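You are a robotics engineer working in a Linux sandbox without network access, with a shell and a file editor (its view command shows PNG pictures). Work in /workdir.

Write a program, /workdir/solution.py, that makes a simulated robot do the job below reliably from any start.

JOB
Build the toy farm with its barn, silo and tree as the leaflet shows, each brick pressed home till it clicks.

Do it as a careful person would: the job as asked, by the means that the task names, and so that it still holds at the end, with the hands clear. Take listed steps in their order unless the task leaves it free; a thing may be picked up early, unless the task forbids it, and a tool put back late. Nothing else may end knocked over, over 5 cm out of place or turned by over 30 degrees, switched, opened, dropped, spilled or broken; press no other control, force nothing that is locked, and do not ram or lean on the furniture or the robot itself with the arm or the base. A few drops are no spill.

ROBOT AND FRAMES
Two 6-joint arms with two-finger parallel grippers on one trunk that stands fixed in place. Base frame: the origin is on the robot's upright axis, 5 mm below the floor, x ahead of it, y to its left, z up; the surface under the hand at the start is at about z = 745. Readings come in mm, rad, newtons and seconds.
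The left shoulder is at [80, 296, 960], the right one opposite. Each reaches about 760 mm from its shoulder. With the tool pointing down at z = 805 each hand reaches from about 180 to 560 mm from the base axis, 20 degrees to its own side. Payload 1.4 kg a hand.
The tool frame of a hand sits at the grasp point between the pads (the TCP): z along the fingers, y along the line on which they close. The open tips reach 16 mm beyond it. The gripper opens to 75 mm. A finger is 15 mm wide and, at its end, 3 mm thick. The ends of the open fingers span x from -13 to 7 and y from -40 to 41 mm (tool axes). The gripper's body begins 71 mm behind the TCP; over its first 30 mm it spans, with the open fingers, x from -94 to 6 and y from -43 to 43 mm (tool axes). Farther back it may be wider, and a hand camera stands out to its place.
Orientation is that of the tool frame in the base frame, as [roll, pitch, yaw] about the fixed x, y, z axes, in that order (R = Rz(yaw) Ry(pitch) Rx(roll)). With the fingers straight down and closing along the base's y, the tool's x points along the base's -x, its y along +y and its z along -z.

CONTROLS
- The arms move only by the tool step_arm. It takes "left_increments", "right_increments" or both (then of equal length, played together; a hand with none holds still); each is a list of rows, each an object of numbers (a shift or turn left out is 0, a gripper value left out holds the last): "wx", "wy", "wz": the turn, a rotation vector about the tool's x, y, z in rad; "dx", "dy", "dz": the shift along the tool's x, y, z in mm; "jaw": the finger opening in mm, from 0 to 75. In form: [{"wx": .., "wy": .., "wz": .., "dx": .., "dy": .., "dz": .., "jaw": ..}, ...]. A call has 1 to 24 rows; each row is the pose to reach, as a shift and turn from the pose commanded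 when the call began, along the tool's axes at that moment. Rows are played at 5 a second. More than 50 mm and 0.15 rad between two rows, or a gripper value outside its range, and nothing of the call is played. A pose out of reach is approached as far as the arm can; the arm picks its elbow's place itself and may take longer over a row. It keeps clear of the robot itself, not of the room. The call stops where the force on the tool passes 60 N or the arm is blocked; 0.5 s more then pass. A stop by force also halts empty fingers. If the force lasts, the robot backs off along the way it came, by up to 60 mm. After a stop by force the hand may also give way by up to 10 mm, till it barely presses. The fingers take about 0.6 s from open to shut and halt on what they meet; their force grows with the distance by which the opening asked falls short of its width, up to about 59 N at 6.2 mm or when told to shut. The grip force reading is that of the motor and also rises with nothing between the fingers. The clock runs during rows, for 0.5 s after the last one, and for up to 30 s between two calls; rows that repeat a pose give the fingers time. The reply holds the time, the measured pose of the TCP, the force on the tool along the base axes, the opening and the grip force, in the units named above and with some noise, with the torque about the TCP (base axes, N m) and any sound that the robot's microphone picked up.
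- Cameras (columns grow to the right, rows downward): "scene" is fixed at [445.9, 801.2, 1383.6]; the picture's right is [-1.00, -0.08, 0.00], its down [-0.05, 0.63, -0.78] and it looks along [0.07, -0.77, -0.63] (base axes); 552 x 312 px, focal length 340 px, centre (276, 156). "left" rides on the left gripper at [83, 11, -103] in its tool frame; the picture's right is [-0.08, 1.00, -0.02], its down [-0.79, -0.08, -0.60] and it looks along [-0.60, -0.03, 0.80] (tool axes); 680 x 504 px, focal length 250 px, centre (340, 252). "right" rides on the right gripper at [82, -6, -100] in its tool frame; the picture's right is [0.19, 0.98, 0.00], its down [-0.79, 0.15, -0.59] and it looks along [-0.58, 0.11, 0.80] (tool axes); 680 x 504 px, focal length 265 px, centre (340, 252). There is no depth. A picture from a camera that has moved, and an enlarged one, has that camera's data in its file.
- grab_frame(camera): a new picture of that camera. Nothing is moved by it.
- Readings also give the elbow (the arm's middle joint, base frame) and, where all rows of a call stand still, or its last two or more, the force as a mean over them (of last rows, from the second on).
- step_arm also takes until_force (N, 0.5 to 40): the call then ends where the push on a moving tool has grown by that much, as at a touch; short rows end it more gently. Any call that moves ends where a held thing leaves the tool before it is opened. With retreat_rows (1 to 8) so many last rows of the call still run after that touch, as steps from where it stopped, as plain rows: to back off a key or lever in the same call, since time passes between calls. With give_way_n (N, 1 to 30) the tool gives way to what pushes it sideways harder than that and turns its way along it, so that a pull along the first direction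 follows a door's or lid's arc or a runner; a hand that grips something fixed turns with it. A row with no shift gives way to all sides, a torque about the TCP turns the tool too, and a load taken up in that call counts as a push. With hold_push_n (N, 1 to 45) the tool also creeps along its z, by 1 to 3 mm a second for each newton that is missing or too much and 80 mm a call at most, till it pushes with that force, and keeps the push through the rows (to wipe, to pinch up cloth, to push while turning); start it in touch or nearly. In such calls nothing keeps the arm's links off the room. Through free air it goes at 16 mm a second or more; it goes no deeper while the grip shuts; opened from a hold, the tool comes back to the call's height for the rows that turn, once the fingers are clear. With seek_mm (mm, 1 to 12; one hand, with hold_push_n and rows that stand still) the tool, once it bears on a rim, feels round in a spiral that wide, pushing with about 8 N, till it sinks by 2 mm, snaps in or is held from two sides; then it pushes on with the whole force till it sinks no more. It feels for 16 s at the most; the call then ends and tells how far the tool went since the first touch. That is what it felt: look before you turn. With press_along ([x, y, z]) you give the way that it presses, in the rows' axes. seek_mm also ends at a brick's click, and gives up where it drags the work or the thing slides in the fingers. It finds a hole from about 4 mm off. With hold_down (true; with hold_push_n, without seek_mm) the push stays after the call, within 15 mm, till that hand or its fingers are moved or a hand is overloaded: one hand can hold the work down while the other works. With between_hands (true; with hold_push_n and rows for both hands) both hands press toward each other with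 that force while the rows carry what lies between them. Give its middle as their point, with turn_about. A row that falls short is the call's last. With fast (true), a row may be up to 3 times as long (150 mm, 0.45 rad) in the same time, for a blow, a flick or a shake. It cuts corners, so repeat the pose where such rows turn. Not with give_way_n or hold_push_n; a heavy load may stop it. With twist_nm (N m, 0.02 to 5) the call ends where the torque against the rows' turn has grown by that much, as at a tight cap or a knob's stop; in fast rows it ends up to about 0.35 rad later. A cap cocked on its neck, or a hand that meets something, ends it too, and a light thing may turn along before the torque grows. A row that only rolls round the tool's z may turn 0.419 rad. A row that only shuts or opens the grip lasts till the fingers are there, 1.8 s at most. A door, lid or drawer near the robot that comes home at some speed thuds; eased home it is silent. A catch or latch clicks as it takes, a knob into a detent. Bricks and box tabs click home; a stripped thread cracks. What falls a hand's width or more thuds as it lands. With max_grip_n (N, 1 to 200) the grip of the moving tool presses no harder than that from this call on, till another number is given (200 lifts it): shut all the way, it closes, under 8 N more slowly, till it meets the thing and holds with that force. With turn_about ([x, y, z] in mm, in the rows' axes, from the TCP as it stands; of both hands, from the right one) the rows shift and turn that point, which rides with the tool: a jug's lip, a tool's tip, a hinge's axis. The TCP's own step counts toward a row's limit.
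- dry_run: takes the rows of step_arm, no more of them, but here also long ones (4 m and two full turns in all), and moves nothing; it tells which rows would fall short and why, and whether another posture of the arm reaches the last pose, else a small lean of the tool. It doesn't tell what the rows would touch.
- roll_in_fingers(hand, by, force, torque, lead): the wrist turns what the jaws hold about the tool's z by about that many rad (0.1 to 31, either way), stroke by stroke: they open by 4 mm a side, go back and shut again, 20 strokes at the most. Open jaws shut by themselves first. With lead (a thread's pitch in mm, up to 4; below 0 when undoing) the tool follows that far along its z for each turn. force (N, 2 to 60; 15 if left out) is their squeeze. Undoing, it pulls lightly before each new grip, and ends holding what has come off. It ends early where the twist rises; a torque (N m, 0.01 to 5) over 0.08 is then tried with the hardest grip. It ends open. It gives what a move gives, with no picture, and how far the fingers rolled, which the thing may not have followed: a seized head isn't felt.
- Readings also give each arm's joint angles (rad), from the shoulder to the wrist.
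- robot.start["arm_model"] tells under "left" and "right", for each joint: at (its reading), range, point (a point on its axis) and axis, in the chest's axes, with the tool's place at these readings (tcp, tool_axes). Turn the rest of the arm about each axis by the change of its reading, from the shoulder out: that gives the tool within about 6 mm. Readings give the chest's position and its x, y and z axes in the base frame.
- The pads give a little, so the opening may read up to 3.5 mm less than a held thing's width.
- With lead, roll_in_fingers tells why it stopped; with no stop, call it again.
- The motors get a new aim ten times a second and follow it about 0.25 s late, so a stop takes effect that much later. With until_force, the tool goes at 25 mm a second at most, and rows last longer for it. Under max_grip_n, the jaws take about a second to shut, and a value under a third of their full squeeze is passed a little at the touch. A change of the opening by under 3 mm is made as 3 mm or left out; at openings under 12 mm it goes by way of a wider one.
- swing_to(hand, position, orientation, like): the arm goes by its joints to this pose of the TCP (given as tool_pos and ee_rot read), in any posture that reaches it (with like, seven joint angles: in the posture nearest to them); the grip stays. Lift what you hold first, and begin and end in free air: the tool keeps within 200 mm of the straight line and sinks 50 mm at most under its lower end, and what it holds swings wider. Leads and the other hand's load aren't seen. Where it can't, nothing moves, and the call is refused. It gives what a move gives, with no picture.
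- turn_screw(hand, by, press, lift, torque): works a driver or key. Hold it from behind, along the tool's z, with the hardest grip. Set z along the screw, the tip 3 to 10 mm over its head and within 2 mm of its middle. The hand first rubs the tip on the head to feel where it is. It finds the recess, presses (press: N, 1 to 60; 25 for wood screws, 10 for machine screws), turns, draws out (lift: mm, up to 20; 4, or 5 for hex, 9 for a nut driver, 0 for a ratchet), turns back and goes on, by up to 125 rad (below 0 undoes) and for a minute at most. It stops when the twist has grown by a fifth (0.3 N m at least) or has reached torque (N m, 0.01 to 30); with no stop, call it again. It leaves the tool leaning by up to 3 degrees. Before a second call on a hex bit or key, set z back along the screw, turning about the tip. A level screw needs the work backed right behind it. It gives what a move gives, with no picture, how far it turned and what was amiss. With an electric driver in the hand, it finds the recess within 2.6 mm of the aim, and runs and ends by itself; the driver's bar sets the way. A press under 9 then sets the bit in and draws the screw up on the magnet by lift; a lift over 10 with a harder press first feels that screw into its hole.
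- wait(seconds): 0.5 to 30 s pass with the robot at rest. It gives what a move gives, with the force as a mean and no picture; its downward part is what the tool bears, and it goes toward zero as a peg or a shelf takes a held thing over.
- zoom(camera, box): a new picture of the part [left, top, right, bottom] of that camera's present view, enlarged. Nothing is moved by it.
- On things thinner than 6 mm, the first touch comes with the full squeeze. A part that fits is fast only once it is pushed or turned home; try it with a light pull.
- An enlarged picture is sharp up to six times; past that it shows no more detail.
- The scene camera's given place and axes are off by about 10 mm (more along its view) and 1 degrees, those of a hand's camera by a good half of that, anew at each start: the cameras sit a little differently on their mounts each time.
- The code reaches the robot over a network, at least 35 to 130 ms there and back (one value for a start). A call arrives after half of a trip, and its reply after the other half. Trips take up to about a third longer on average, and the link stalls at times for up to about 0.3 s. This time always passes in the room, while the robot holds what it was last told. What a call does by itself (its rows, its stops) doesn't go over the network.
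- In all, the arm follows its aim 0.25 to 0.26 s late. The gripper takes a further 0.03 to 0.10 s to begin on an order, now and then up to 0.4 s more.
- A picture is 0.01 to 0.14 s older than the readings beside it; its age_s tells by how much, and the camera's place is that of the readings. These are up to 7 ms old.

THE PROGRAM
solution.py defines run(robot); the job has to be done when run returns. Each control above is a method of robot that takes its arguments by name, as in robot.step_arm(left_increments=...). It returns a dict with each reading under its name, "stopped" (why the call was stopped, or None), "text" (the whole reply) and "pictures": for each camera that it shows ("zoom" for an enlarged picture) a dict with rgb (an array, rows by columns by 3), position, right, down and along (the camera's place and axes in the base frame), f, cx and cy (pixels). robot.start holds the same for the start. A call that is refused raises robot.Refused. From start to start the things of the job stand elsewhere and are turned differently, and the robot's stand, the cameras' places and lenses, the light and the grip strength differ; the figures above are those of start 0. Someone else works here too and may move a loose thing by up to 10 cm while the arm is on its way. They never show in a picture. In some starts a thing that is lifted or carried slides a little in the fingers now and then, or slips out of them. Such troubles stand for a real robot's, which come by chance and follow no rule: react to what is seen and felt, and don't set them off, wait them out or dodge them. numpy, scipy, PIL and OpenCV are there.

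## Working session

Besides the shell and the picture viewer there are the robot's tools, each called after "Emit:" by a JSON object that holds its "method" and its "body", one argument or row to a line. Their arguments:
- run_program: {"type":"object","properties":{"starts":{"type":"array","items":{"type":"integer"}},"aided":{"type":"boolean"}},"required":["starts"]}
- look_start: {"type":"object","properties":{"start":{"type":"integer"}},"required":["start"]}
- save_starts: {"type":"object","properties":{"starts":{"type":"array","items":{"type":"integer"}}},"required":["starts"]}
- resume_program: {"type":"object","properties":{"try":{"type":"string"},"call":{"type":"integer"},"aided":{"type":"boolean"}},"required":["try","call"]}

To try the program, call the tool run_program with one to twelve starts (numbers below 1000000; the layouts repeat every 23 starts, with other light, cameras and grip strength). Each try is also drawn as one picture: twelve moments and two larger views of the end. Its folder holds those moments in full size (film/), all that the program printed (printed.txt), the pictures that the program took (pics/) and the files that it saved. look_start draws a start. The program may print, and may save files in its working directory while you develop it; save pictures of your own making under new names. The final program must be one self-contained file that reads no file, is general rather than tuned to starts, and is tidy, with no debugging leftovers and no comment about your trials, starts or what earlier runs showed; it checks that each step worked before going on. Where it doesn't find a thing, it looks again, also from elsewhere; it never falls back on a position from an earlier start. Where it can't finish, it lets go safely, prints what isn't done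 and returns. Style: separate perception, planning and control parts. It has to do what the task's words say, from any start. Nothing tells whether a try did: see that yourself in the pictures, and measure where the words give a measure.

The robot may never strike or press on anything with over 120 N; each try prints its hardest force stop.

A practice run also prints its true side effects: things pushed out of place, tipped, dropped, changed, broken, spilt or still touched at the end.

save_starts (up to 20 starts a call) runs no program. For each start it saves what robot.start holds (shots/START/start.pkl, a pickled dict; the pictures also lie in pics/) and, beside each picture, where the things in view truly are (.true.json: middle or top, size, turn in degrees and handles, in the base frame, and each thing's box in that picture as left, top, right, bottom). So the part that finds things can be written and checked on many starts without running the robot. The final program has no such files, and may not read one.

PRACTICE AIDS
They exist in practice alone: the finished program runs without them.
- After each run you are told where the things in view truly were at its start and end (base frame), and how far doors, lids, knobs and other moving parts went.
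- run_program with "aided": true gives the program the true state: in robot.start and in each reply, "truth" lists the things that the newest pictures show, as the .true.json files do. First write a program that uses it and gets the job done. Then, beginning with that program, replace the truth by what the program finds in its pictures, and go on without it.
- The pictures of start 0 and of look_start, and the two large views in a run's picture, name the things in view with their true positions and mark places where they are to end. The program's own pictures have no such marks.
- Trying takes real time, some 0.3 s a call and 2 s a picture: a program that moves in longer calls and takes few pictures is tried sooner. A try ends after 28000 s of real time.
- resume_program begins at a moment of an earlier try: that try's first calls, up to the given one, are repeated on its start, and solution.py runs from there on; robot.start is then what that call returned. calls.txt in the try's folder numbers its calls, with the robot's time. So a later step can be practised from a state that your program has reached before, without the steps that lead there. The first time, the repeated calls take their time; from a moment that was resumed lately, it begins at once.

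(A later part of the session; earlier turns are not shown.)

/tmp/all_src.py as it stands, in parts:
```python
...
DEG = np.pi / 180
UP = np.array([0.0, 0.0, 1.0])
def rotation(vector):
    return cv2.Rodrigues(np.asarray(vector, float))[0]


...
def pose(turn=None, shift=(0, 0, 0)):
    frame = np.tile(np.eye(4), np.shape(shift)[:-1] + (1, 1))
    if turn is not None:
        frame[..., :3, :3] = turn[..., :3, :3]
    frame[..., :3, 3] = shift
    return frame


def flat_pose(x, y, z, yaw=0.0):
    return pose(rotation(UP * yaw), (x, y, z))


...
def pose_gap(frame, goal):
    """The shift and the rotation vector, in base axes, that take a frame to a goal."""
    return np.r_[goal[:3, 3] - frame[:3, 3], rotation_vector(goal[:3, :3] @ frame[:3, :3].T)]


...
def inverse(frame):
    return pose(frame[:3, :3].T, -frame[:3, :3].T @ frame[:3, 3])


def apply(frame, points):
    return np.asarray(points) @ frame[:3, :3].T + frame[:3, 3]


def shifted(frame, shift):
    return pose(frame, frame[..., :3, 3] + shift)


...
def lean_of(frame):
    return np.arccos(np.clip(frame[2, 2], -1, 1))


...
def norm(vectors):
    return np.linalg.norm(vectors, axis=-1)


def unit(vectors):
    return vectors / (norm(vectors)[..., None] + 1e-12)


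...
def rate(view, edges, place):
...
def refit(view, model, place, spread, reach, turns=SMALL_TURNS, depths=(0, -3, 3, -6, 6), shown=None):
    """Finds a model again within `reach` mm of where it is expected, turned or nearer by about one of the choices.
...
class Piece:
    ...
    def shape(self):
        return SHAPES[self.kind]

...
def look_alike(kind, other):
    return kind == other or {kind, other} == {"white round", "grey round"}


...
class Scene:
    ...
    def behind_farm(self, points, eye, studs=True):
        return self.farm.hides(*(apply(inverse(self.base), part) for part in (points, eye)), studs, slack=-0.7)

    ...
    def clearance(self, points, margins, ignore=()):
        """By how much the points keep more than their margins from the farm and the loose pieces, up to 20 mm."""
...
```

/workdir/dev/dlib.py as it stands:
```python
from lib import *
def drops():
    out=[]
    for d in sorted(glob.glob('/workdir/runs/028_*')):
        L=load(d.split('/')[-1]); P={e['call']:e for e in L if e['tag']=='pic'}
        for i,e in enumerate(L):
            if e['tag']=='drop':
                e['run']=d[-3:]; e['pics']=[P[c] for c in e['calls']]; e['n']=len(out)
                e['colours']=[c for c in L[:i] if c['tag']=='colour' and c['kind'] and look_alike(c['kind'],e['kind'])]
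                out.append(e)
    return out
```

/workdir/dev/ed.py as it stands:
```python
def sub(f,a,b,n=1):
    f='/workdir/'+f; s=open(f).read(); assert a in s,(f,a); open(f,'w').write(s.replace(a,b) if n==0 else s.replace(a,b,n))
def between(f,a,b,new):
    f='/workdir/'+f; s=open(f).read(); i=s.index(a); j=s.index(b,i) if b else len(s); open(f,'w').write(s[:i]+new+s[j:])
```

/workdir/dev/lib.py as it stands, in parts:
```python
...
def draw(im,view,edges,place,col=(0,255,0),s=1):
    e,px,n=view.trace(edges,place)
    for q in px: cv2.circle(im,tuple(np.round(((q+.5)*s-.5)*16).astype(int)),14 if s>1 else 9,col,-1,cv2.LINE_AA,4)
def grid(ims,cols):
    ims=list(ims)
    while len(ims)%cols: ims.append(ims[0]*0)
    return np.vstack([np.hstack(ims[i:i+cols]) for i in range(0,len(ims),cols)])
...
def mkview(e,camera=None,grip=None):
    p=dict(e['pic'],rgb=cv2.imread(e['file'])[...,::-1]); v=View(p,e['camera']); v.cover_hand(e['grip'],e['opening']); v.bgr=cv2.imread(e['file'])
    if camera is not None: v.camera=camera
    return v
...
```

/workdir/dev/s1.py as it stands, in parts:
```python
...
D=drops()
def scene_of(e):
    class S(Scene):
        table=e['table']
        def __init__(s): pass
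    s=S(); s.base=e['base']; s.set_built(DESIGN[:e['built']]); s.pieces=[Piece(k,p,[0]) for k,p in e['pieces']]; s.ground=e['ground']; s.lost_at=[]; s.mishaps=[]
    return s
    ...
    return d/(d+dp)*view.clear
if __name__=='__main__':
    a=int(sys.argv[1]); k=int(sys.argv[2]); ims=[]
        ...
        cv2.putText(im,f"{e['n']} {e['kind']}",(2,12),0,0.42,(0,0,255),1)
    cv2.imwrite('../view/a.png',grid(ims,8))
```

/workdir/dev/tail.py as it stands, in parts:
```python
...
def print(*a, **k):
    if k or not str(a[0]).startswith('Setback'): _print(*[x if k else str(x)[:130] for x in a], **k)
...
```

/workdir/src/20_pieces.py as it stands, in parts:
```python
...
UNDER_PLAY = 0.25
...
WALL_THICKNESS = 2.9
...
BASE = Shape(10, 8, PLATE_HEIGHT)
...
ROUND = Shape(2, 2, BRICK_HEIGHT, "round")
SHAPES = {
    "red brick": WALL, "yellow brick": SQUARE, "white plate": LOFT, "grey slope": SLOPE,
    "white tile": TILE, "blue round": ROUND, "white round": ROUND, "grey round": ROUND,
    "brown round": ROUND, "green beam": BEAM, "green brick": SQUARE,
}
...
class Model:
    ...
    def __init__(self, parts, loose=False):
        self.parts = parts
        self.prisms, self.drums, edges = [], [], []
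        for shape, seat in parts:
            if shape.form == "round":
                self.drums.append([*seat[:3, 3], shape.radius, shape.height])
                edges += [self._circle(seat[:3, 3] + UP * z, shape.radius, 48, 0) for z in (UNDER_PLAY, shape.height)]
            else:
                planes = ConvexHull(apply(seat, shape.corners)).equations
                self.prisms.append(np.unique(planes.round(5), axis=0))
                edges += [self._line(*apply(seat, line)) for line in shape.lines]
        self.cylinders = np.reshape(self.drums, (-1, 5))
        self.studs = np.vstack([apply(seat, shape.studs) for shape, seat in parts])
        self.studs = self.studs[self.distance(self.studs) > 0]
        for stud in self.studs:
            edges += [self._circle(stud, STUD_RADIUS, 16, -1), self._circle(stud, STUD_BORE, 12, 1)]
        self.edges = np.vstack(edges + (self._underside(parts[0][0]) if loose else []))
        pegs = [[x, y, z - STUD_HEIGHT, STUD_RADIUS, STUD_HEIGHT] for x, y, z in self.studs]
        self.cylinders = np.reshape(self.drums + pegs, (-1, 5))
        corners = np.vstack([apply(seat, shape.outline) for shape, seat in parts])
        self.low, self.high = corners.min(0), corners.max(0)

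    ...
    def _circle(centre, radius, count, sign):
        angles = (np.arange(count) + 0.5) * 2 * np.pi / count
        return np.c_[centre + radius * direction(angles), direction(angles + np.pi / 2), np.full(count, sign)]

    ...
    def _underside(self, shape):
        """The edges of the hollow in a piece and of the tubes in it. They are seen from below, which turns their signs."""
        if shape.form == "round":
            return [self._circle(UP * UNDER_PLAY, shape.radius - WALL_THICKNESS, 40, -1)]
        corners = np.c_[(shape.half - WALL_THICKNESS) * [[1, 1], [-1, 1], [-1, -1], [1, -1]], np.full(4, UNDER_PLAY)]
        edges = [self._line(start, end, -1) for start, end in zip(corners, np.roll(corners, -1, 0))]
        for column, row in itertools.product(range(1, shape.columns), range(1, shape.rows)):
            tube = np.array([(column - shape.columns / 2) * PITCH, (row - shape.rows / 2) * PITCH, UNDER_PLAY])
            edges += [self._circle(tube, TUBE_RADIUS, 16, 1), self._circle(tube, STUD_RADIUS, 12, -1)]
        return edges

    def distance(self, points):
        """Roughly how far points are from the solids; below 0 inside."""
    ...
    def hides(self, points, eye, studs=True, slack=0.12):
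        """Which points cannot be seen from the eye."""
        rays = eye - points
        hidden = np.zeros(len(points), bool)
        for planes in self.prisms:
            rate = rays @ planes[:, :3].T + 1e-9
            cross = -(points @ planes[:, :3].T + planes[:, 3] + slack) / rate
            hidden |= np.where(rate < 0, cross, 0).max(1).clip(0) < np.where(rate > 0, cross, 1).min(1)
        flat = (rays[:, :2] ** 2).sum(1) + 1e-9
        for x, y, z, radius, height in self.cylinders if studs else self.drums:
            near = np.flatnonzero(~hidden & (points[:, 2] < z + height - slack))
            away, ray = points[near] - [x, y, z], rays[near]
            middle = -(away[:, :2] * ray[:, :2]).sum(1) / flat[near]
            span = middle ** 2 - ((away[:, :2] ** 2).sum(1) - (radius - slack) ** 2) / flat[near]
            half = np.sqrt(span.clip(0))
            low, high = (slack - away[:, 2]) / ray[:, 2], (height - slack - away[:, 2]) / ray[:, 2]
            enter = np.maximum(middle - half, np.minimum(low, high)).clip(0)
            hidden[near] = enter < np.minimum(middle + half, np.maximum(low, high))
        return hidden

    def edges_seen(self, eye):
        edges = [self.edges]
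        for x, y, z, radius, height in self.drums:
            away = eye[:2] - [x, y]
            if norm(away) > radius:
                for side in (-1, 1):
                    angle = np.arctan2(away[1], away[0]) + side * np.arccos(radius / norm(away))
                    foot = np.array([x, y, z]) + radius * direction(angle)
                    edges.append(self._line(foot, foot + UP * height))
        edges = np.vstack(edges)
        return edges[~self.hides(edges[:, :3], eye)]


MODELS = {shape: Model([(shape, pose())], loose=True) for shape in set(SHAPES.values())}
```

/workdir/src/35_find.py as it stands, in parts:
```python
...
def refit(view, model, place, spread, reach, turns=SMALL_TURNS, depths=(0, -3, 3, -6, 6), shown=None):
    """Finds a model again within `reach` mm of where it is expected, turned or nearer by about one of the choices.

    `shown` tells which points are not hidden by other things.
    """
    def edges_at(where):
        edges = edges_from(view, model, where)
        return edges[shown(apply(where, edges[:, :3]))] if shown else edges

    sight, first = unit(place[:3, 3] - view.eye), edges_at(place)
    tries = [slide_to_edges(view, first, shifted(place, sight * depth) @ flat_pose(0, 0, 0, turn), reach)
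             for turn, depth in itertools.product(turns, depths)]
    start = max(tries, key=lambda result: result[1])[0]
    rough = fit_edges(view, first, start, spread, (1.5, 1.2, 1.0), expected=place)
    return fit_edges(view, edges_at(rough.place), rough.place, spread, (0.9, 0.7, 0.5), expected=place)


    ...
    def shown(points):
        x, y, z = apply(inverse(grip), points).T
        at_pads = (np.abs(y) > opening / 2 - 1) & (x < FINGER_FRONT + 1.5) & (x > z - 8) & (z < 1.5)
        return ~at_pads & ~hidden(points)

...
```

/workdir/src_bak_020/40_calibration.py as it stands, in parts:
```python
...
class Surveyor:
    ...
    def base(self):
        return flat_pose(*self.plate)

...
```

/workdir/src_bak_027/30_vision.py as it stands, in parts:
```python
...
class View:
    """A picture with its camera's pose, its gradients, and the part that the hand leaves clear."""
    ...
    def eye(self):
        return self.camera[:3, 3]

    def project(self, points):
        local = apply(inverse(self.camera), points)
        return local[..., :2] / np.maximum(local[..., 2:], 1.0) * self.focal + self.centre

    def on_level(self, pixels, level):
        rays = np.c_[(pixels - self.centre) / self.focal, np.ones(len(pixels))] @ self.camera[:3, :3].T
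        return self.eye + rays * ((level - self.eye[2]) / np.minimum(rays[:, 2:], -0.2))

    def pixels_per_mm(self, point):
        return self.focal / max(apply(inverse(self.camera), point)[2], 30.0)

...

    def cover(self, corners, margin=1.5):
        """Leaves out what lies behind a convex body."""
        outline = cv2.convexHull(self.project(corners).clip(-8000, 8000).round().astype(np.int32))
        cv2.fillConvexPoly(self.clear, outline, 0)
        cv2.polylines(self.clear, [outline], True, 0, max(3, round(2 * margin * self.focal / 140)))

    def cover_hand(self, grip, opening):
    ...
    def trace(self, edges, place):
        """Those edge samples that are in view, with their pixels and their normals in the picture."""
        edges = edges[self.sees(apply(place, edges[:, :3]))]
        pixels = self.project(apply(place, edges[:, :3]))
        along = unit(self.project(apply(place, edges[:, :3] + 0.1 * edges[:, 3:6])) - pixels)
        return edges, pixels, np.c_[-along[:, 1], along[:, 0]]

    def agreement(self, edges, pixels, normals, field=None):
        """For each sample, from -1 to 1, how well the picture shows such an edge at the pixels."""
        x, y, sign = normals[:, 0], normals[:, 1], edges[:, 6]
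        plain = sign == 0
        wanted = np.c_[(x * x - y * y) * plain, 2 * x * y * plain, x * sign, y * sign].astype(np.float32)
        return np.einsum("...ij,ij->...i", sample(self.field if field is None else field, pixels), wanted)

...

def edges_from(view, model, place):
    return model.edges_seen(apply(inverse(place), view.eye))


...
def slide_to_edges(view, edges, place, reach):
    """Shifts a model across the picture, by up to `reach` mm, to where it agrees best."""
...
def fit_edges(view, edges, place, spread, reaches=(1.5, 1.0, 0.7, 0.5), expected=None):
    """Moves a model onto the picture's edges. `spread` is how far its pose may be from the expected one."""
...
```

View /workdir/view/a.png

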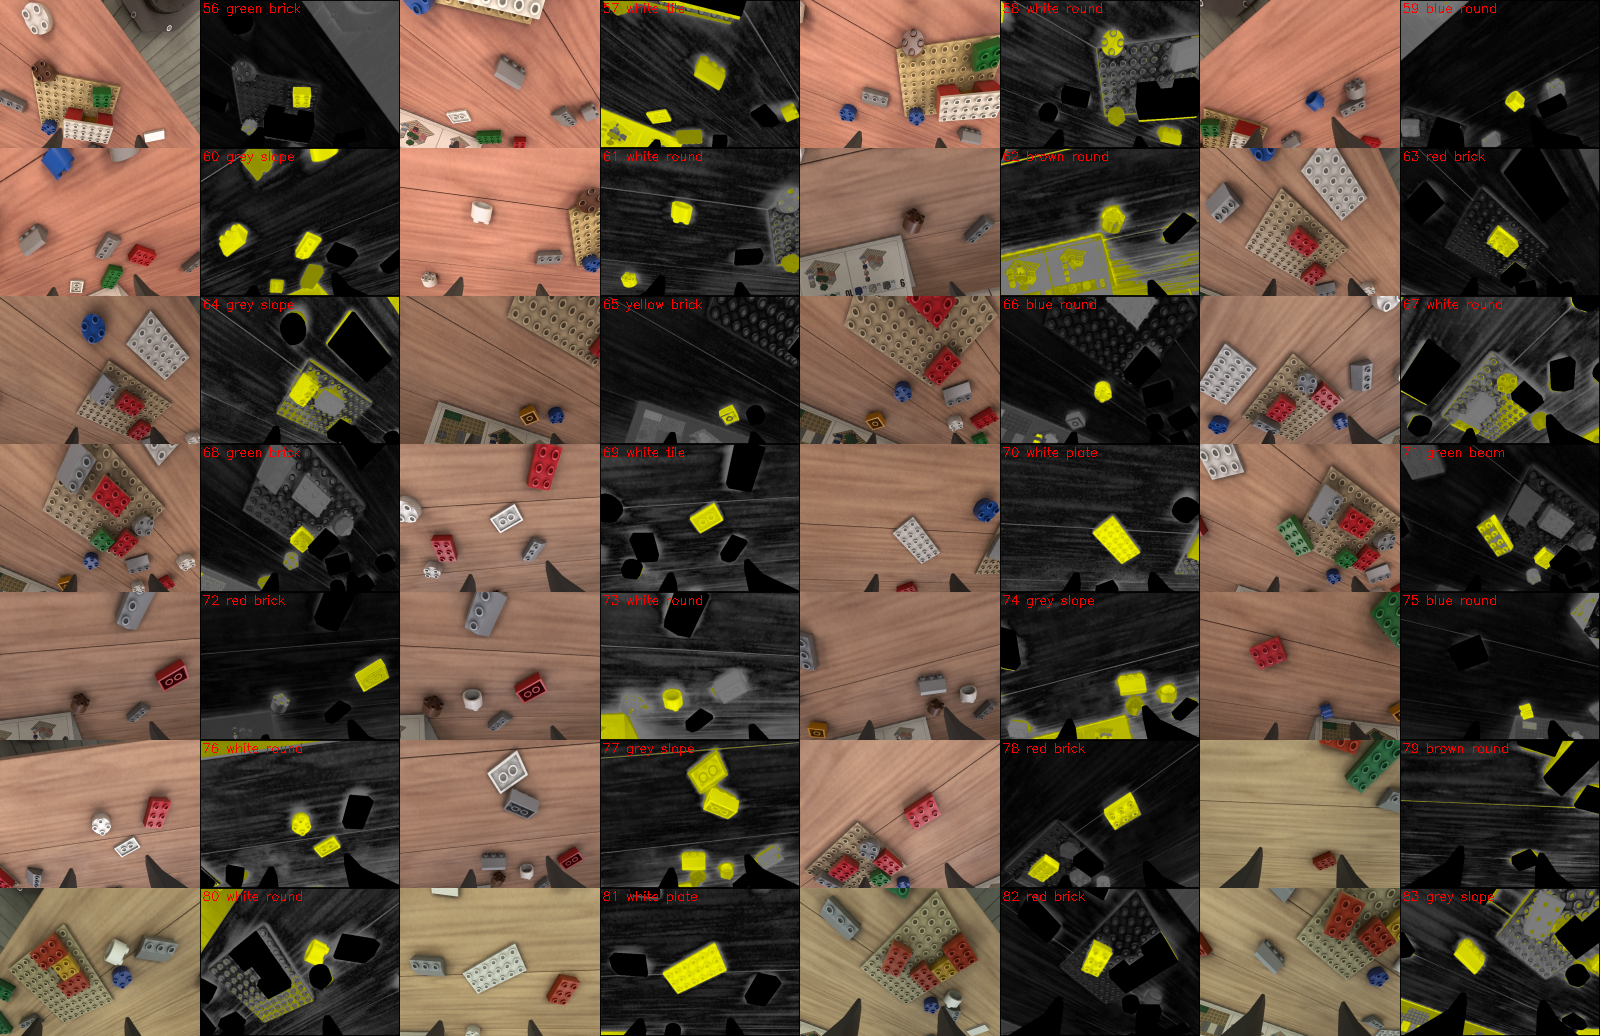

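```bash
cd /workdir && cat > src/37_strays.py <<'E'
# ======================================================================================
# Perception: finding a piece that has fallen, however it lies
# ======================================================================================

LOOSE = np.array([20, 20, 20, 0.5, 0.5, 0.5])
LEANS = np.array([0, 20, 45, 68, 90, 115, 140, 160, 180]) * DEG


def tone(colours):
    """Colours in a measure in which light and shade count for little."""
    return np.log(colours + 15) @ np.array([[0.12, 1, 0], [0.12, -1, 1], [0.12, 0, -1]], np.float32)


def tone_gap(tones, samples):
    return np.min([norm(tones - sample) for sample in samples], 0)


def blobs(view, likeness, size):
    """The strength and the pixel of each patch of about a size that stands out in a map of likeness."""
    small = cv2.resize((2 * likeness - 0.8).clip(0), None, fx=0.25, fy=0.25, interpolation=cv2.INTER_AREA)
    strength = cv2.GaussianBlur(small, (0, 0), size / 16) - cv2.GaussianBlur(small, (0, 0), size / 5)
    peaks = (strength > 0.12) & (strength == cv2.dilate(strength, np.ones((int(size / 4),) * 2)))
    return [(strength[row, column], np.array([column, row]) * 4 + 1.5) for row, column in np.argwhere(peaks)]


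def attitudes(shape):
    """Turns spread over all the ways in which a piece can lie or lean."""
    for lean in LEANS:
        level = np.sin(lean) < 0.1
        for spin in np.arange(0, 0.1 if level else shape.period - 0.1, np.pi / (4 if shape is ROUND else 2)):
            for yaw in np.arange(0, shape.period - 0.1 if level else 6.2, 15 * DEG):
                yield rotation(UP * yaw) @ rotation([0, lean, 0]) @ rotation(UP * spin)


def find_fallen(view, likeness, shape, middles, shown):
    """Fits of a shape, in any attitude, to a patch of its colour near one of the given points; the best first."""
    rough = view.shrunk(0.8 / view.pixels_per_mm(middles[0]))
    likeness = cv2.resize(likeness, rough.clear.shape[::-1], interpolation=cv2.INTER_AREA)
    rough.field *= (4 * cv2.dilate(likeness, np.ones((5, 5))) - 1).clip(0, 1)[..., None]
    centre = pose(None, UP * shape.height / 2)

    def tried(frame, reach):
        edges = edges_from(rough, MODELS[shape], frame @ inverse(centre))
        place, merit = slide_to_edges(rough, edges[edges[:, 6] == 0], frame @ inverse(centre), reach)
        inside = rough.region(apply(place, shape.corners)) & (rough.clear > 0)
        return merit + (likeness[inside] - 0.5).sum() / (rough.pixels_per_mm(middles[0]) * 2 * shape.radius) ** 2, place @ centre

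    def best_of(tries, count):
        kept = []
        for merit, frame in sorted(tries, key=lambda entry: -entry[0]):
            if len(kept) < count and all(norm(pose_gap(frame, other) / LOOSE) > 0.4 for _, other in kept):
                kept.append((merit, frame))
        return kept

    tries = [tried(pose(turn, middle), 12) for middle in middles for turn in attitudes(shape)]
    for step, count in ((8, 40), (5, 30), (3, 24)):
        nudges = [pose(rotation(axis * step * DEG)) for axis in np.vstack([np.eye(3), -np.eye(3)])]
        tries = [max([entry] + [tried(entry[1] @ nudge, 2) for nudge in nudges], key=lambda option: option[0])
                 for entry in best_of(tries, count)]
    turns = np.arange(-30, 46, 15) * DEG if shape is ROUND else (0,)
    fits = [refit(view, MODELS[shape], frame @ inverse(centre), LOOSE, 2, turns, (0, -8, 8), shown) for _, frame in best_of(tries, 20)]
    return sorted(fits, key=lambda fit: -fit.score)


E
python - <<'E'
import sys; sys.path.insert(0,'dev')
from ed import *
sub('src/30_vision.py',"""    def cover(self, corners, margin=1.5):
        \"\"\"Leaves out what lies behind a convex body.\"\"\"
        outline = cv2.convexHull(self.project(corners).clip(-8000, 8000).round().astype(np.int32))
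        cv2.fillConvexPoly(self.clear, outline, 0)
        cv2.polylines(self.clear, [outline], True, 0, max(3, round(2 * margin * self.focal / 140)))
""","""    def region(self, corners, margin=None):
        \"\"\"Which pixels a convex body takes up.\"\"\"
        outline = cv2.convexHull(self.project(corners).clip(-8000, 8000).round().astype(np.int32))
        mask = cv2.fillConvexPoly(np.zeros_like(self.clear), outline, 1)
        if margin is not None:
            cv2.polylines(mask, [outline], True, 1, max(3, round(2 * margin * self.focal / 140)))
        return mask > 0

    def cover(self, corners, margin=1.5):
        self.clear[self.region(corners, margin)] = 0

    def shrunk(self, scale):
        image = cv2.resize(self.image, None, fx=scale, fy=scale, interpolation=cv2.INTER_AREA)
        cx, cy = (self.centre + 0.5) * scale
        view = View({"rgb": image, "f": self.focal * scale, "cx": cx, "cy": cy}, self.camera)
        view.clear &= cv2.resize(self.clear, view.clear.shape[::-1], interpolation=cv2.INTER_NEAREST)
        return view
""")
E
cd dev && cat > s2.py <<'E'
from s1 import *
from multiprocessing import Pool
cv2.setNumThreads(1)
def likeness(e,view):
    s=scene_of(e)
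    def protos(kind):
        C=[c for c in e['allc'] if look_alike(c['kind'],kind)][-6:]
        return np.array([tone(c[k]-5)-tone(c['table']-5) for c in C for k in ('top','sides')])
    img=tone(view.image); clear=view.clear>0
    plate=view.region(apply(s.base,BASE.outline),1)&clear
    img=img-np.median(img[clear&~plate],0)
    d=norm(img)
    if plate.any(): d[plate]=np.minimum(d[plate],norm(img[plate]-np.median(img[plate],0)))
    for kind,place in [(t.kind,s.base@t.seat) for t in s.built]+[(p.kind,p.place) for p in s.pieces]:
        r=view.region(apply(place,SHAPES[kind].outline),1)
        d[r]=np.minimum(d[r],tone_gap(img[r],protos(kind)))
    return (d/(d+tone_gap(img,protos(e['kind'])))*clear).astype(np.float32)
def one(job):
    n,k=job; e=D[n]; v=mkview(e['pics'][min(k,len(e['pics'])-1)]); s=scene_of(e); t=time.time()
    m=likeness(e,v); sh=SHAPES[e['kind']]
    mid=v.on_level(np.array([[340,252.]]),s.table)[0]
    B=blobs(v,m,35*v.pixels_per_mm(mid))
    if not B: return None
    c=np.array(e['thing']['centre']) if e['thing'] else None
    st,px=max(B,key=lambda b:b[0]-(norm(b[1]-v.project(c))/300 if c is not None else 0))
    pts=np.vstack([v.on_level(px[None],s.table+h) for h in np.arange(14,125,19.2)])
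    g=s.farm.distance(apply(inverse(s.base),pts)); ok=(g<25)&(g>-5); ok[0]=True
    F=find_fallen(v,m,sh,pts[ok],lambda p:~s.behind_farm(p,v.eye))
    f=F[0]; im=v.bgr.copy(); draw(im,v,edges_from(v,MODELS[sh],f.place),f.place,(0,255,0) if 'green' not in e['kind'] else (255,0,255),1.0001)
    r=int((sh.radius+14)*v.pixels_per_mm(pts[0])); im=cv2.getRectSubPix(im,(2*r,2*r),tuple(px)); im=cv2.resize(im,(160,160),interpolation=cv2.INTER_AREA)
    low=apply(f.place,sh.outline)[:,2].min()-s.table
    other=[x.score for x in F if lean_of(inverse(x.place)@f.place)>0.3]+[0]
    for y,tx in ((11,f"{n} {f.outline:.2f} {f.studs:.2f} /{other[0]:.2f}"),(156,f"b{st:.2f} l{lean_of(f.place)/DEG:.0f} z{low:.0f}"+(f" e{norm(apply(f.place,UP*sh.top/2)-c):.0f}" if c is not None else ''))):
        cv2.putText(im,tx,(1,y),0,0.42,(0,0,0),3);cv2.putText(im,tx,(1,y),0,0.42,(0,255,255),1)
    return im,time.time()-t,f.score
if __name__=='__main__':
    k=int(sys.argv[1]); ns=eval(sys.argv[2])
    R=[r for r in Pool(os.cpu_count()).map(one,[(n,k) for n in ns],1) if r]
    print(len(R),'time',np.mean([r[1] for r in R]),max(r[1] for r in R),'mean score',np.mean([r[2] for r in R]))
    cv2.imwrite('../view/a.png',grid([r[0] for r in R],9))
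E
sed -i "s/                out.append(e)/                e['allc']=[c for c in L[:i] if c['tag']=='colour' and c['kind']]; out.append(e)/" dlib.py; nproc; OMP_NUM_THREADS=1 python s2.py 1 "range(56)"
```

```text
2
55 time 1.7696072535081344 3.370412826538086 mean score 0.75705236
```

View /workdir/view/a.png

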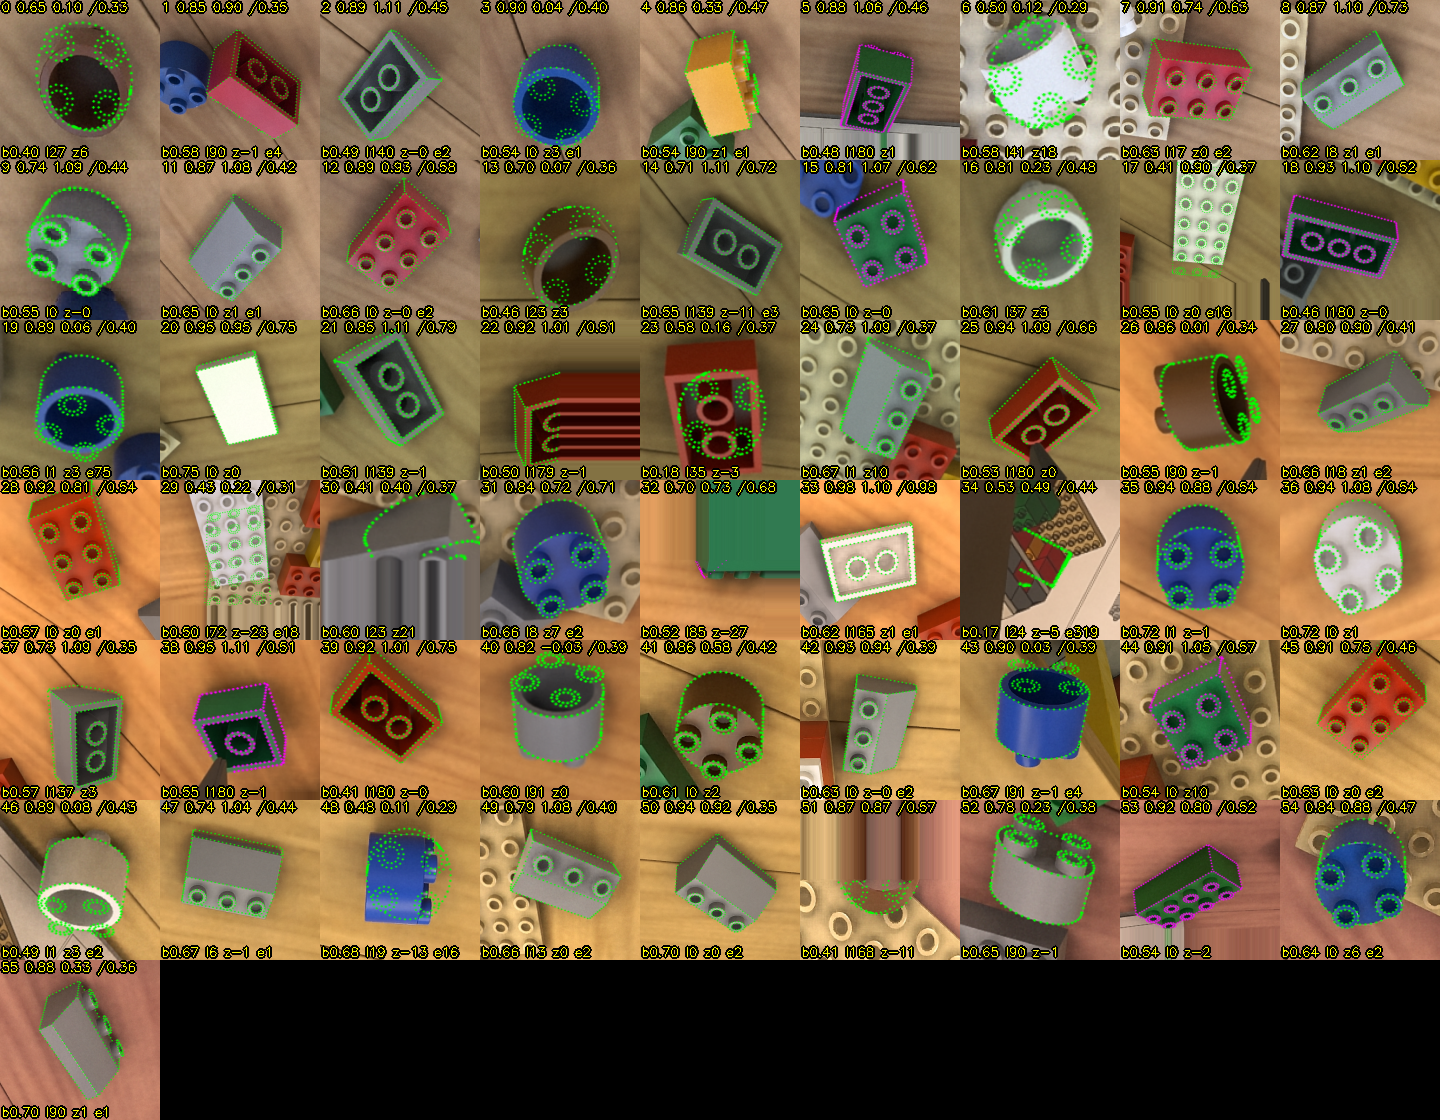

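```bash
cd /workdir && python - <<'E'
import sys; sys.path.insert(0,'dev')
from ed import *
sub('src/20_pieces.py',"self._circle(UP * UNDER_PLAY, shape.radius - WALL_THICKNESS, 40, -1)","self._circle(np.zeros(3), shape.radius - WALL_THICKNESS, 40, -1)")
sub('src/20_pieces.py',"""        for x, y, z, radius, height in self.drums:
            away = eye[:2] - [x, y]""","""        for x, y, z, radius, height in self.drums if unit(eye)[2] > 0.4 else self.cylinders:
            away = eye[:2] - [x, y]""")
sub('src/37_strays.py',"tried(pose(turn, middle), 12)","tried(pose(turn, middle), 4 + shape.radius / 3)")
sub('dev/s2.py',"blobs(v,m,35*v.pixels_per_mm(mid))","blobs(v,m,(16+sh.radius)*v.pixels_per_mm(mid))")
E
cd dev; OMP_NUM_THREADS=1 python s2.py 1 "[e['n'] for e in D if 'round' in e['kind'] or 'white' in e['kind']]"
```

```text
49 time 2.057096393740907 7.558531045913696 mean score 0.6505131
```

View /workdir/view/a.png

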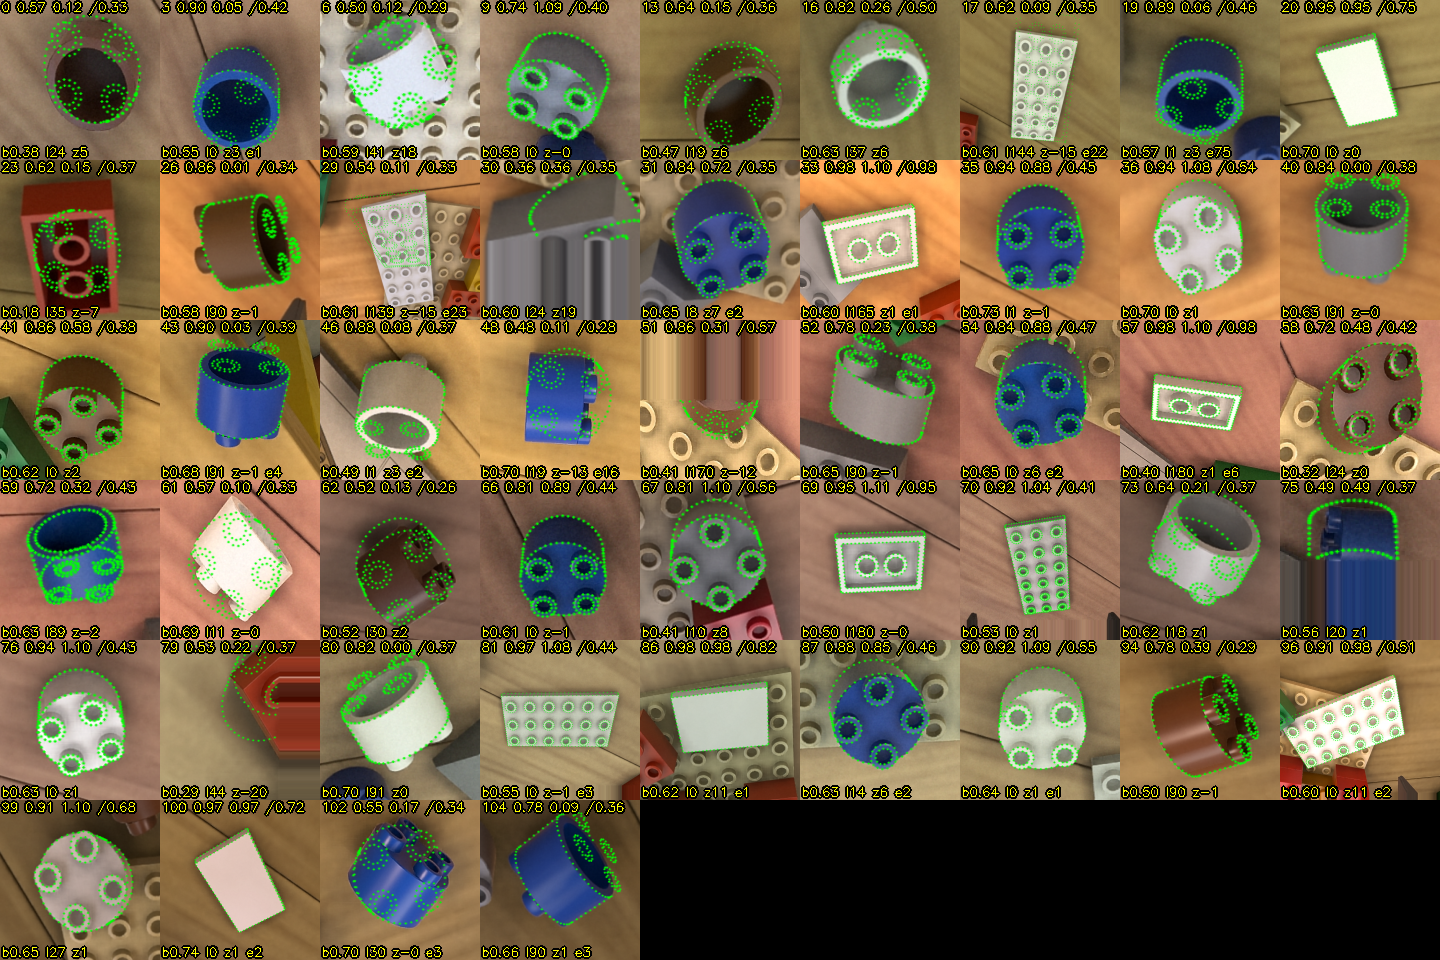

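```bash
cd /workdir/dev && cat > s3.py <<'E'
from s2 import *
for n in eval(sys.argv[1]):
    e=D[n]; v=mkview(e['pics'][1]); s=scene_of(e); m=likeness(e,v); sh=SHAPES[e['kind']]
    c=np.array(e['thing']['centre'])
    F=find_fallen(v,m,sh,c[None],lambda p:~s.behind_farm(p,v.eye))
    print(n,[(int(lean_of(f.place)/DEG),round(float(f.outline),2),round(float(f.studs),2)) for f in F])
    fl=F[0].place@pose(rotation([np.pi,0,0]),UP*sh.height); E=edges_from(v,MODELS[sh],fl); print(rate(v,E,fl).outline,rate(v,E,fl).studs,len(E),(E[:,6]!=0).sum())
E
python s3.py "[3,104,17]"
```

```text
3 [(0, 0.91, 0.05), (0, 0.9, 0.05), (0, 0.9, 0.05), (0, 0.9, 0.04), (0, 0.9, -0.01), (33, 0.72, 0.11), (21, 0.68, 0.13), (9, 0.8, 0.0), (9, 0.78, 0.01), (20, 0.62, 0.15), (38, 0.71, 0.05), (7, 0.72, 0.04), (37, 0.66, 0.09), (8, 0.7, 0.03), (39, 0.65, 0.07), (20, 0.6, 0.1), (37, 0.66, 0.02), (10, 0.6, 0.06), (14, 0.63, 0.02)]
0.6469487 0.2963948 282 152
104 [(90, 0.84, 0.01), (90, 0.77, 0.07), (28, 0.59, 0.08), (28, 0.61, 0.05), (36, 0.6, 0.06), (28, 0.58, 0.05), (21, 0.5, 0.12), (28, 0.63, -0.02), (24, 0.51, 0.09), (23, 0.46, 0.12), (24, 0.47, 0.11), (27, 0.53, 0.04), (27, 0.46, 0.1), (24, 0.47, 0.08), (15, 0.5, 0.04), (15, 0.5, 0.04), (15, 0.43, 0.09), (18, 0.43, 0.05), (20, 0.43, 0.02), (37, 0.31, 0.14)]
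0.5246623 0.28841266 262 152
17 [(0, 0.98, 1.09), (0, 0.98, 1.09), (178, 0.89, 0.12), (175, 0.78, 0.18), (133, 0.6, 0.09), (159, 0.53, 0.16), (169, 0.55, 0.12), (47, 0.53, 0.15), (117, 0.51, 0.13), (89, 0.53, 0.1), (67, 0.49, 0.05), (50, 0.42, 0.11), (145, 0.42, 0.1), (40, 0.38, 0.11), (26, 0.38, 0.11), (92, 0.34, 0.13), (89, 0.39, 0.05), (46, 0.33, 0.05), (87, 0.32, 0.05), (139, 0.19, 0.12)]
0.98335683 0.029484315 518 380
```

```bash
cd /workdir && python - <<'E'
import sys; sys.path.insert(0,'dev')
from ed import *
sub('src/20_pieces.py',"self._circle(np.zeros(3), shape.radius - WALL_THICKNESS, 40, -1)","self._circle(UP * UNDER_PLAY, shape.radius - WALL_THICKNESS, 40, -1)")
sub('src/20_pieces.py',"self.drums.append([*seat[:3, 3], shape.radius, shape.height])","self.drums.append([*seat[:3, 3] + UP * UNDER_PLAY, shape.radius, shape.height - UNDER_PLAY])")
sub('src/20_pieces.py',"(points[:, 2] < z + height - slack))","(np.minimum(points[:, 2], eye[2]) < z + height - slack))")
sub('src/37_strays.py',"4 + shape.radius / 3)","0.6 * shape.radius)")
sub('src/37_strays.py',"""    turns = np.arange(-30, 46, 15) * DEG if shape is ROUND else (0,)
    fits = [refit(view, MODELS[shape], frame @ inverse(centre), LOOSE, 2, turns, (0, -8, 8), shown) for _, frame in best_of(tries, 20)]
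    return sorted(fits, key=lambda fit: -fit.score)
""","""    spins = np.arange(0, 90, 15 if shape is ROUND else 90) * DEG
    fits = [refit(view, MODELS[shape], frame @ flat_pose(0, 0, -shape.height / 2, spin), LOOSE, 2, (0,), (0, -8, 8), shown)
            for (_, frame), spin in itertools.product(best_of(tries, 20), spins)]
    return sorted(fits, key=lambda fit: -fit.score)
""")
sub('src/37_strays.py',"""        for spin in np.arange(0, 0.1 if level else shape.period - 0.1, np.pi / (4 if shape is ROUND else 2)):
            for yaw in np.arange(0, shape.period - 0.1 if level else 6.2, 15 * DEG):
                yield rotation(UP * yaw) @ rotation([0, lean, 0]) @ rotation(UP * spin)
""","""        for spin in np.arange(0, 0.1 if level else period, np.pi / 2):
            for yaw in np.arange(0, period if level else 6.2, 15 * DEG):
                yield rotation(UP * yaw) @ rotation([0, lean, 0]) @ rotation(UP * (-yaw if shape is ROUND else spin))
""")
sub('src/37_strays.py',"""    for lean in LEANS:
""","""    period = 0.1 if shape is ROUND else shape.period - 0.1
    for lean in LEANS:
""")
E
cd dev; OMP_NUM_THREADS=1 python s2.py 1 "[e['n'] for e in D if 'round' in e['kind'] or 'white' in e['kind']]"
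```

```text
49 time 3.331613302230835 12.100183486938477 mean score 0.7698181
```

View /workdir/view/a.png

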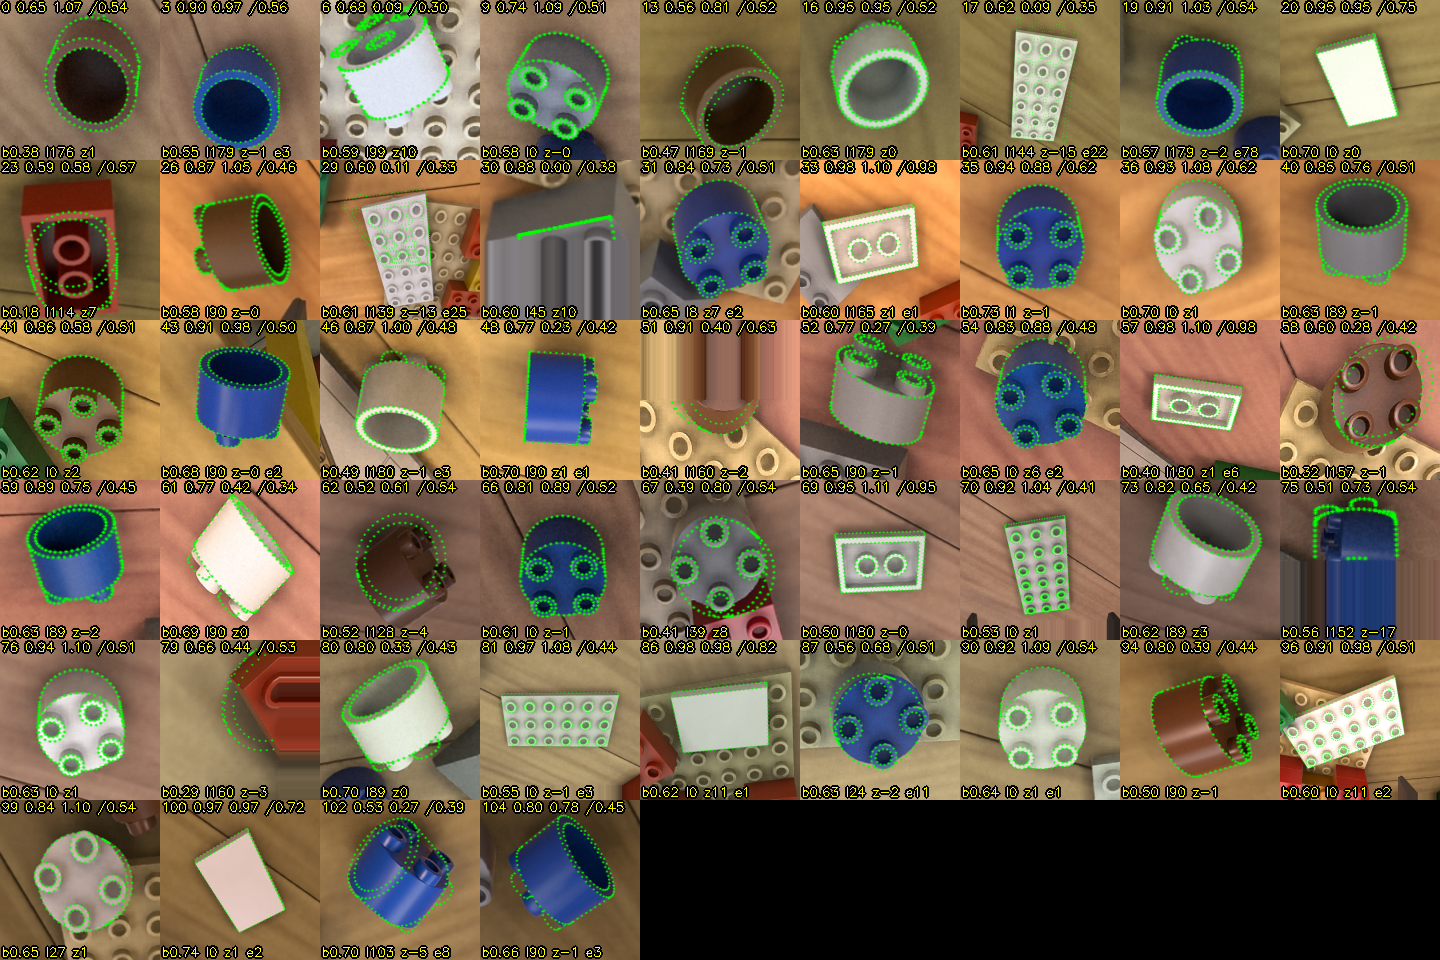

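```bash
cd /workdir && python - <<'E'
import sys; sys.path.insert(0,'dev')
from ed import *
s=open('src/37_strays.py').read()
s=s[:s.index('def find_fallen')]+'''def distinct(tries, count):
    """The best few of some pairs of merit and pose that differ from each other."""
    kept = []
    for merit, frame in sorted(tries, key=lambda entry: -entry[0]):
        if len(kept) < count and all(norm(pose_gap(frame, other) / LOOSE) > 0.4 for _, other in kept):
            kept.append((merit, frame))
    return kept


def find_fallen(view, likeness, shape, pixel, levels, shown, unrest):
    """The fit of a shape, in any attitude, to the patch of its colour at a pixel.

    It may rest on any of the levels. `shown` tells which points other things do not hide, and
    `unrest` by how many mm a pose floats over them or cuts into them.
    """
    model, centre = MODELS[shape], pose(None, UP * shape.top / 2)
    ground = view.on_level(pixel[None], min(levels))[0]
    sight, rough = unit(ground - view.eye), view.shrunk(0.8 / view.pixels_per_mm(ground))
    likeness = cv2.resize(likeness, rough.clear.shape[::-1], interpolation=cv2.INTER_AREA)
    rough.field *= (4 * cv2.dilate(likeness, np.ones((5, 5))) - 1).clip(0, 1)[..., None]

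    def filled(place):
        inside = rough.region(apply(place, shape.outline)) & (rough.clear > 0)
        return (likeness[inside] - 0.5).clip(-0.25, 0.25).sum() / (rough.pixels_per_mm(ground) * 1.2 * shape.radius) ** 2

    def coarse(frame, reach=2):
        edges = edges_from(rough, model, frame @ inverse(centre))
        place, merit = slide_to_edges(rough, edges[edges[:, 6] == 0], frame @ inverse(centre), reach)
        return merit + filled(place), place @ centre

    def fine(frame):
        place = refit(view, model, frame @ inverse(centre), LOOSE, 2, (0,), (0,), shown).place
        edges, pixels, normals = view.trace(edges_from(view, model, place, shown), place)
        lengths = norm(np.cross(edges[:, 3:6], sight @ place[:3, :3]))
        evidence = lengths @ (view.agreement(edges, pixels, normals) - 0.35) / (5 * shape.radius)
        return evidence + filled(place) - 0.03 * max(unrest(place) - 2, 0), place @ centre

    def around(frame, step):
        turns = [frame @ pose(rotation(axis * step * DEG)) for axis in np.vstack([np.eye(3), -np.eye(3)])]
        return turns + [shifted(frame, sight * depth) for depth in (-step, step)]

    tries = []
    for level, turn in itertools.product(levels, attitudes(shape)):
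        under = ((centre[:3, 3] - shape.outline) @ turn[2]).max()
        tries.append(coarse(pose(turn, view.on_level(pixel[None], level + under)[0]), 0.6 * shape.radius))
    for step, count in ((8, 40), (5, 30), (3, 30)):
        tries = [distinct([entry] + [coarse(frame) for frame in around(entry[1], step)], 1)[0] for entry in distinct(tries, count)]
    spins = np.arange(0, 90, 18 if shape is ROUND else 90) * DEG
    alike = [pose(rotation([flip, 0, 0]) @ rotation(UP * spin)) for flip in (0, np.pi) for spin in spins]
    tries = [fine(frame @ turn) for _, frame in distinct(tries, 16) for turn in alike]
    for _ in range(2):
        tries += [fine(frame) for _, best in distinct(tries, 3) for frame in around(best, 12) + list(best @ alike)]
    place = distinct(tries, 1)[0][1] @ inverse(centre)
    return rate(view, edges_from(view, model, place, shown), place)


'''
open('src/37_strays.py','w').write(s)
sub('src/30_vision.py',"""def edges_from(view, model, place):
    return model.edges_seen(apply(inverse(place), view.eye))
""","""def edges_from(view, model, place, shown=None):
    \"\"\"The edges of a model that face the camera. `shown` tells which points are not hidden by other things.\"\"\"
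    edges = model.edges_seen(apply(inverse(place), view.eye))
    return edges[shown(apply(place, edges[:, :3]))] if shown else edges
""")
between('src/35_find.py','''    """Finds a model again within''','''    tries = [slide_to_edges(view, first''','''    """Finds a model again within `reach` mm of where it is expected, turned or nearer by about one of the choices."""
    sight, first = unit(place[:3, 3] - view.eye), edges_from(view, model, place, shown)
''')
sub('src/35_find.py',"fit_edges(view, edges_at(rough.place), rough.place,","fit_edges(view, edges_from(view, model, rough.place, shown), rough.place,")
between('dev/s2.py',"    pts=np.vstack","im=v.bgr.copy()","""    pts=v.on_level(px[None],s.table+14)
    levels=[s.table]+sorted({round(s.table+seat[2,3]+h.top) for h,seat in s.farm.parts if norm((v.on_level(px[None],s.table+seat[2,3]+h.top+10)[0]-(s.base@seat)[:3,3])[:2])<h.radius+15})
    def unrest(place):
        P=apply(place,np.vstack([sh.skin,sh.studs]))
        return abs(min(P[:,2].min()-s.table,s.clearance(P,np.zeros(len(P)),s.pieces)))
    f=find_fallen(v,m,sh,px,levels,lambda p:~s.behind_farm(p,v.eye),unrest)
    """)
sub('dev/s2.py',"other=[x.score for x in F if lean_of(inverse(x.place)@f.place)>0.3]+[0]","other=[f.share]")
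E
grep -n "def between" -A6 dev/ed.py; sed -n '/^def refit/,/^def between_pads/p' src/35_find.py
cd dev; OMP_NUM_THREADS=1 python s2.py 1 "[e['n'] for e in D if 'round' in e['kind'] or 'white' in e['kind']]"
```

```text
3:def between(f,a,b,new):
4-    f='/workdir/'+f; s=open(f).read(); i=s.index(a); j=s.index(b,i) if b else len(s); open(f,'w').write(s[:i]+new+s[j:])
def refit(view, model, place, spread, reach, turns=SMALL_TURNS, depths=(0, -3, 3, -6, 6), shown=None):
    """Finds a model again within `reach` mm of where it is expected, turned or nearer by about one of the choices."""
    sight, first = unit(place[:3, 3] - view.eye), edges_from(view, model, place, shown)
    tries = [slide_to_edges(view, first, shifted(place, sight * depth) @ flat_pose(0, 0, 0, turn), reach)
             for turn, depth in itertools.product(turns, depths)]
    start = max(tries, key=lambda result: result[1])[0]
    rough = fit_edges(view, first, start, spread, (1.5, 1.2, 1.0), expected=place)
    return fit_edges(view, edges_from(view, model, rough.place, shown), rough.place, spread, (0.9, 0.7, 0.5), expected=place)


def between_pads(shape, in_hand):
49 time 6.531374999455044 16.853938102722168 mean score 0.8240127
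```

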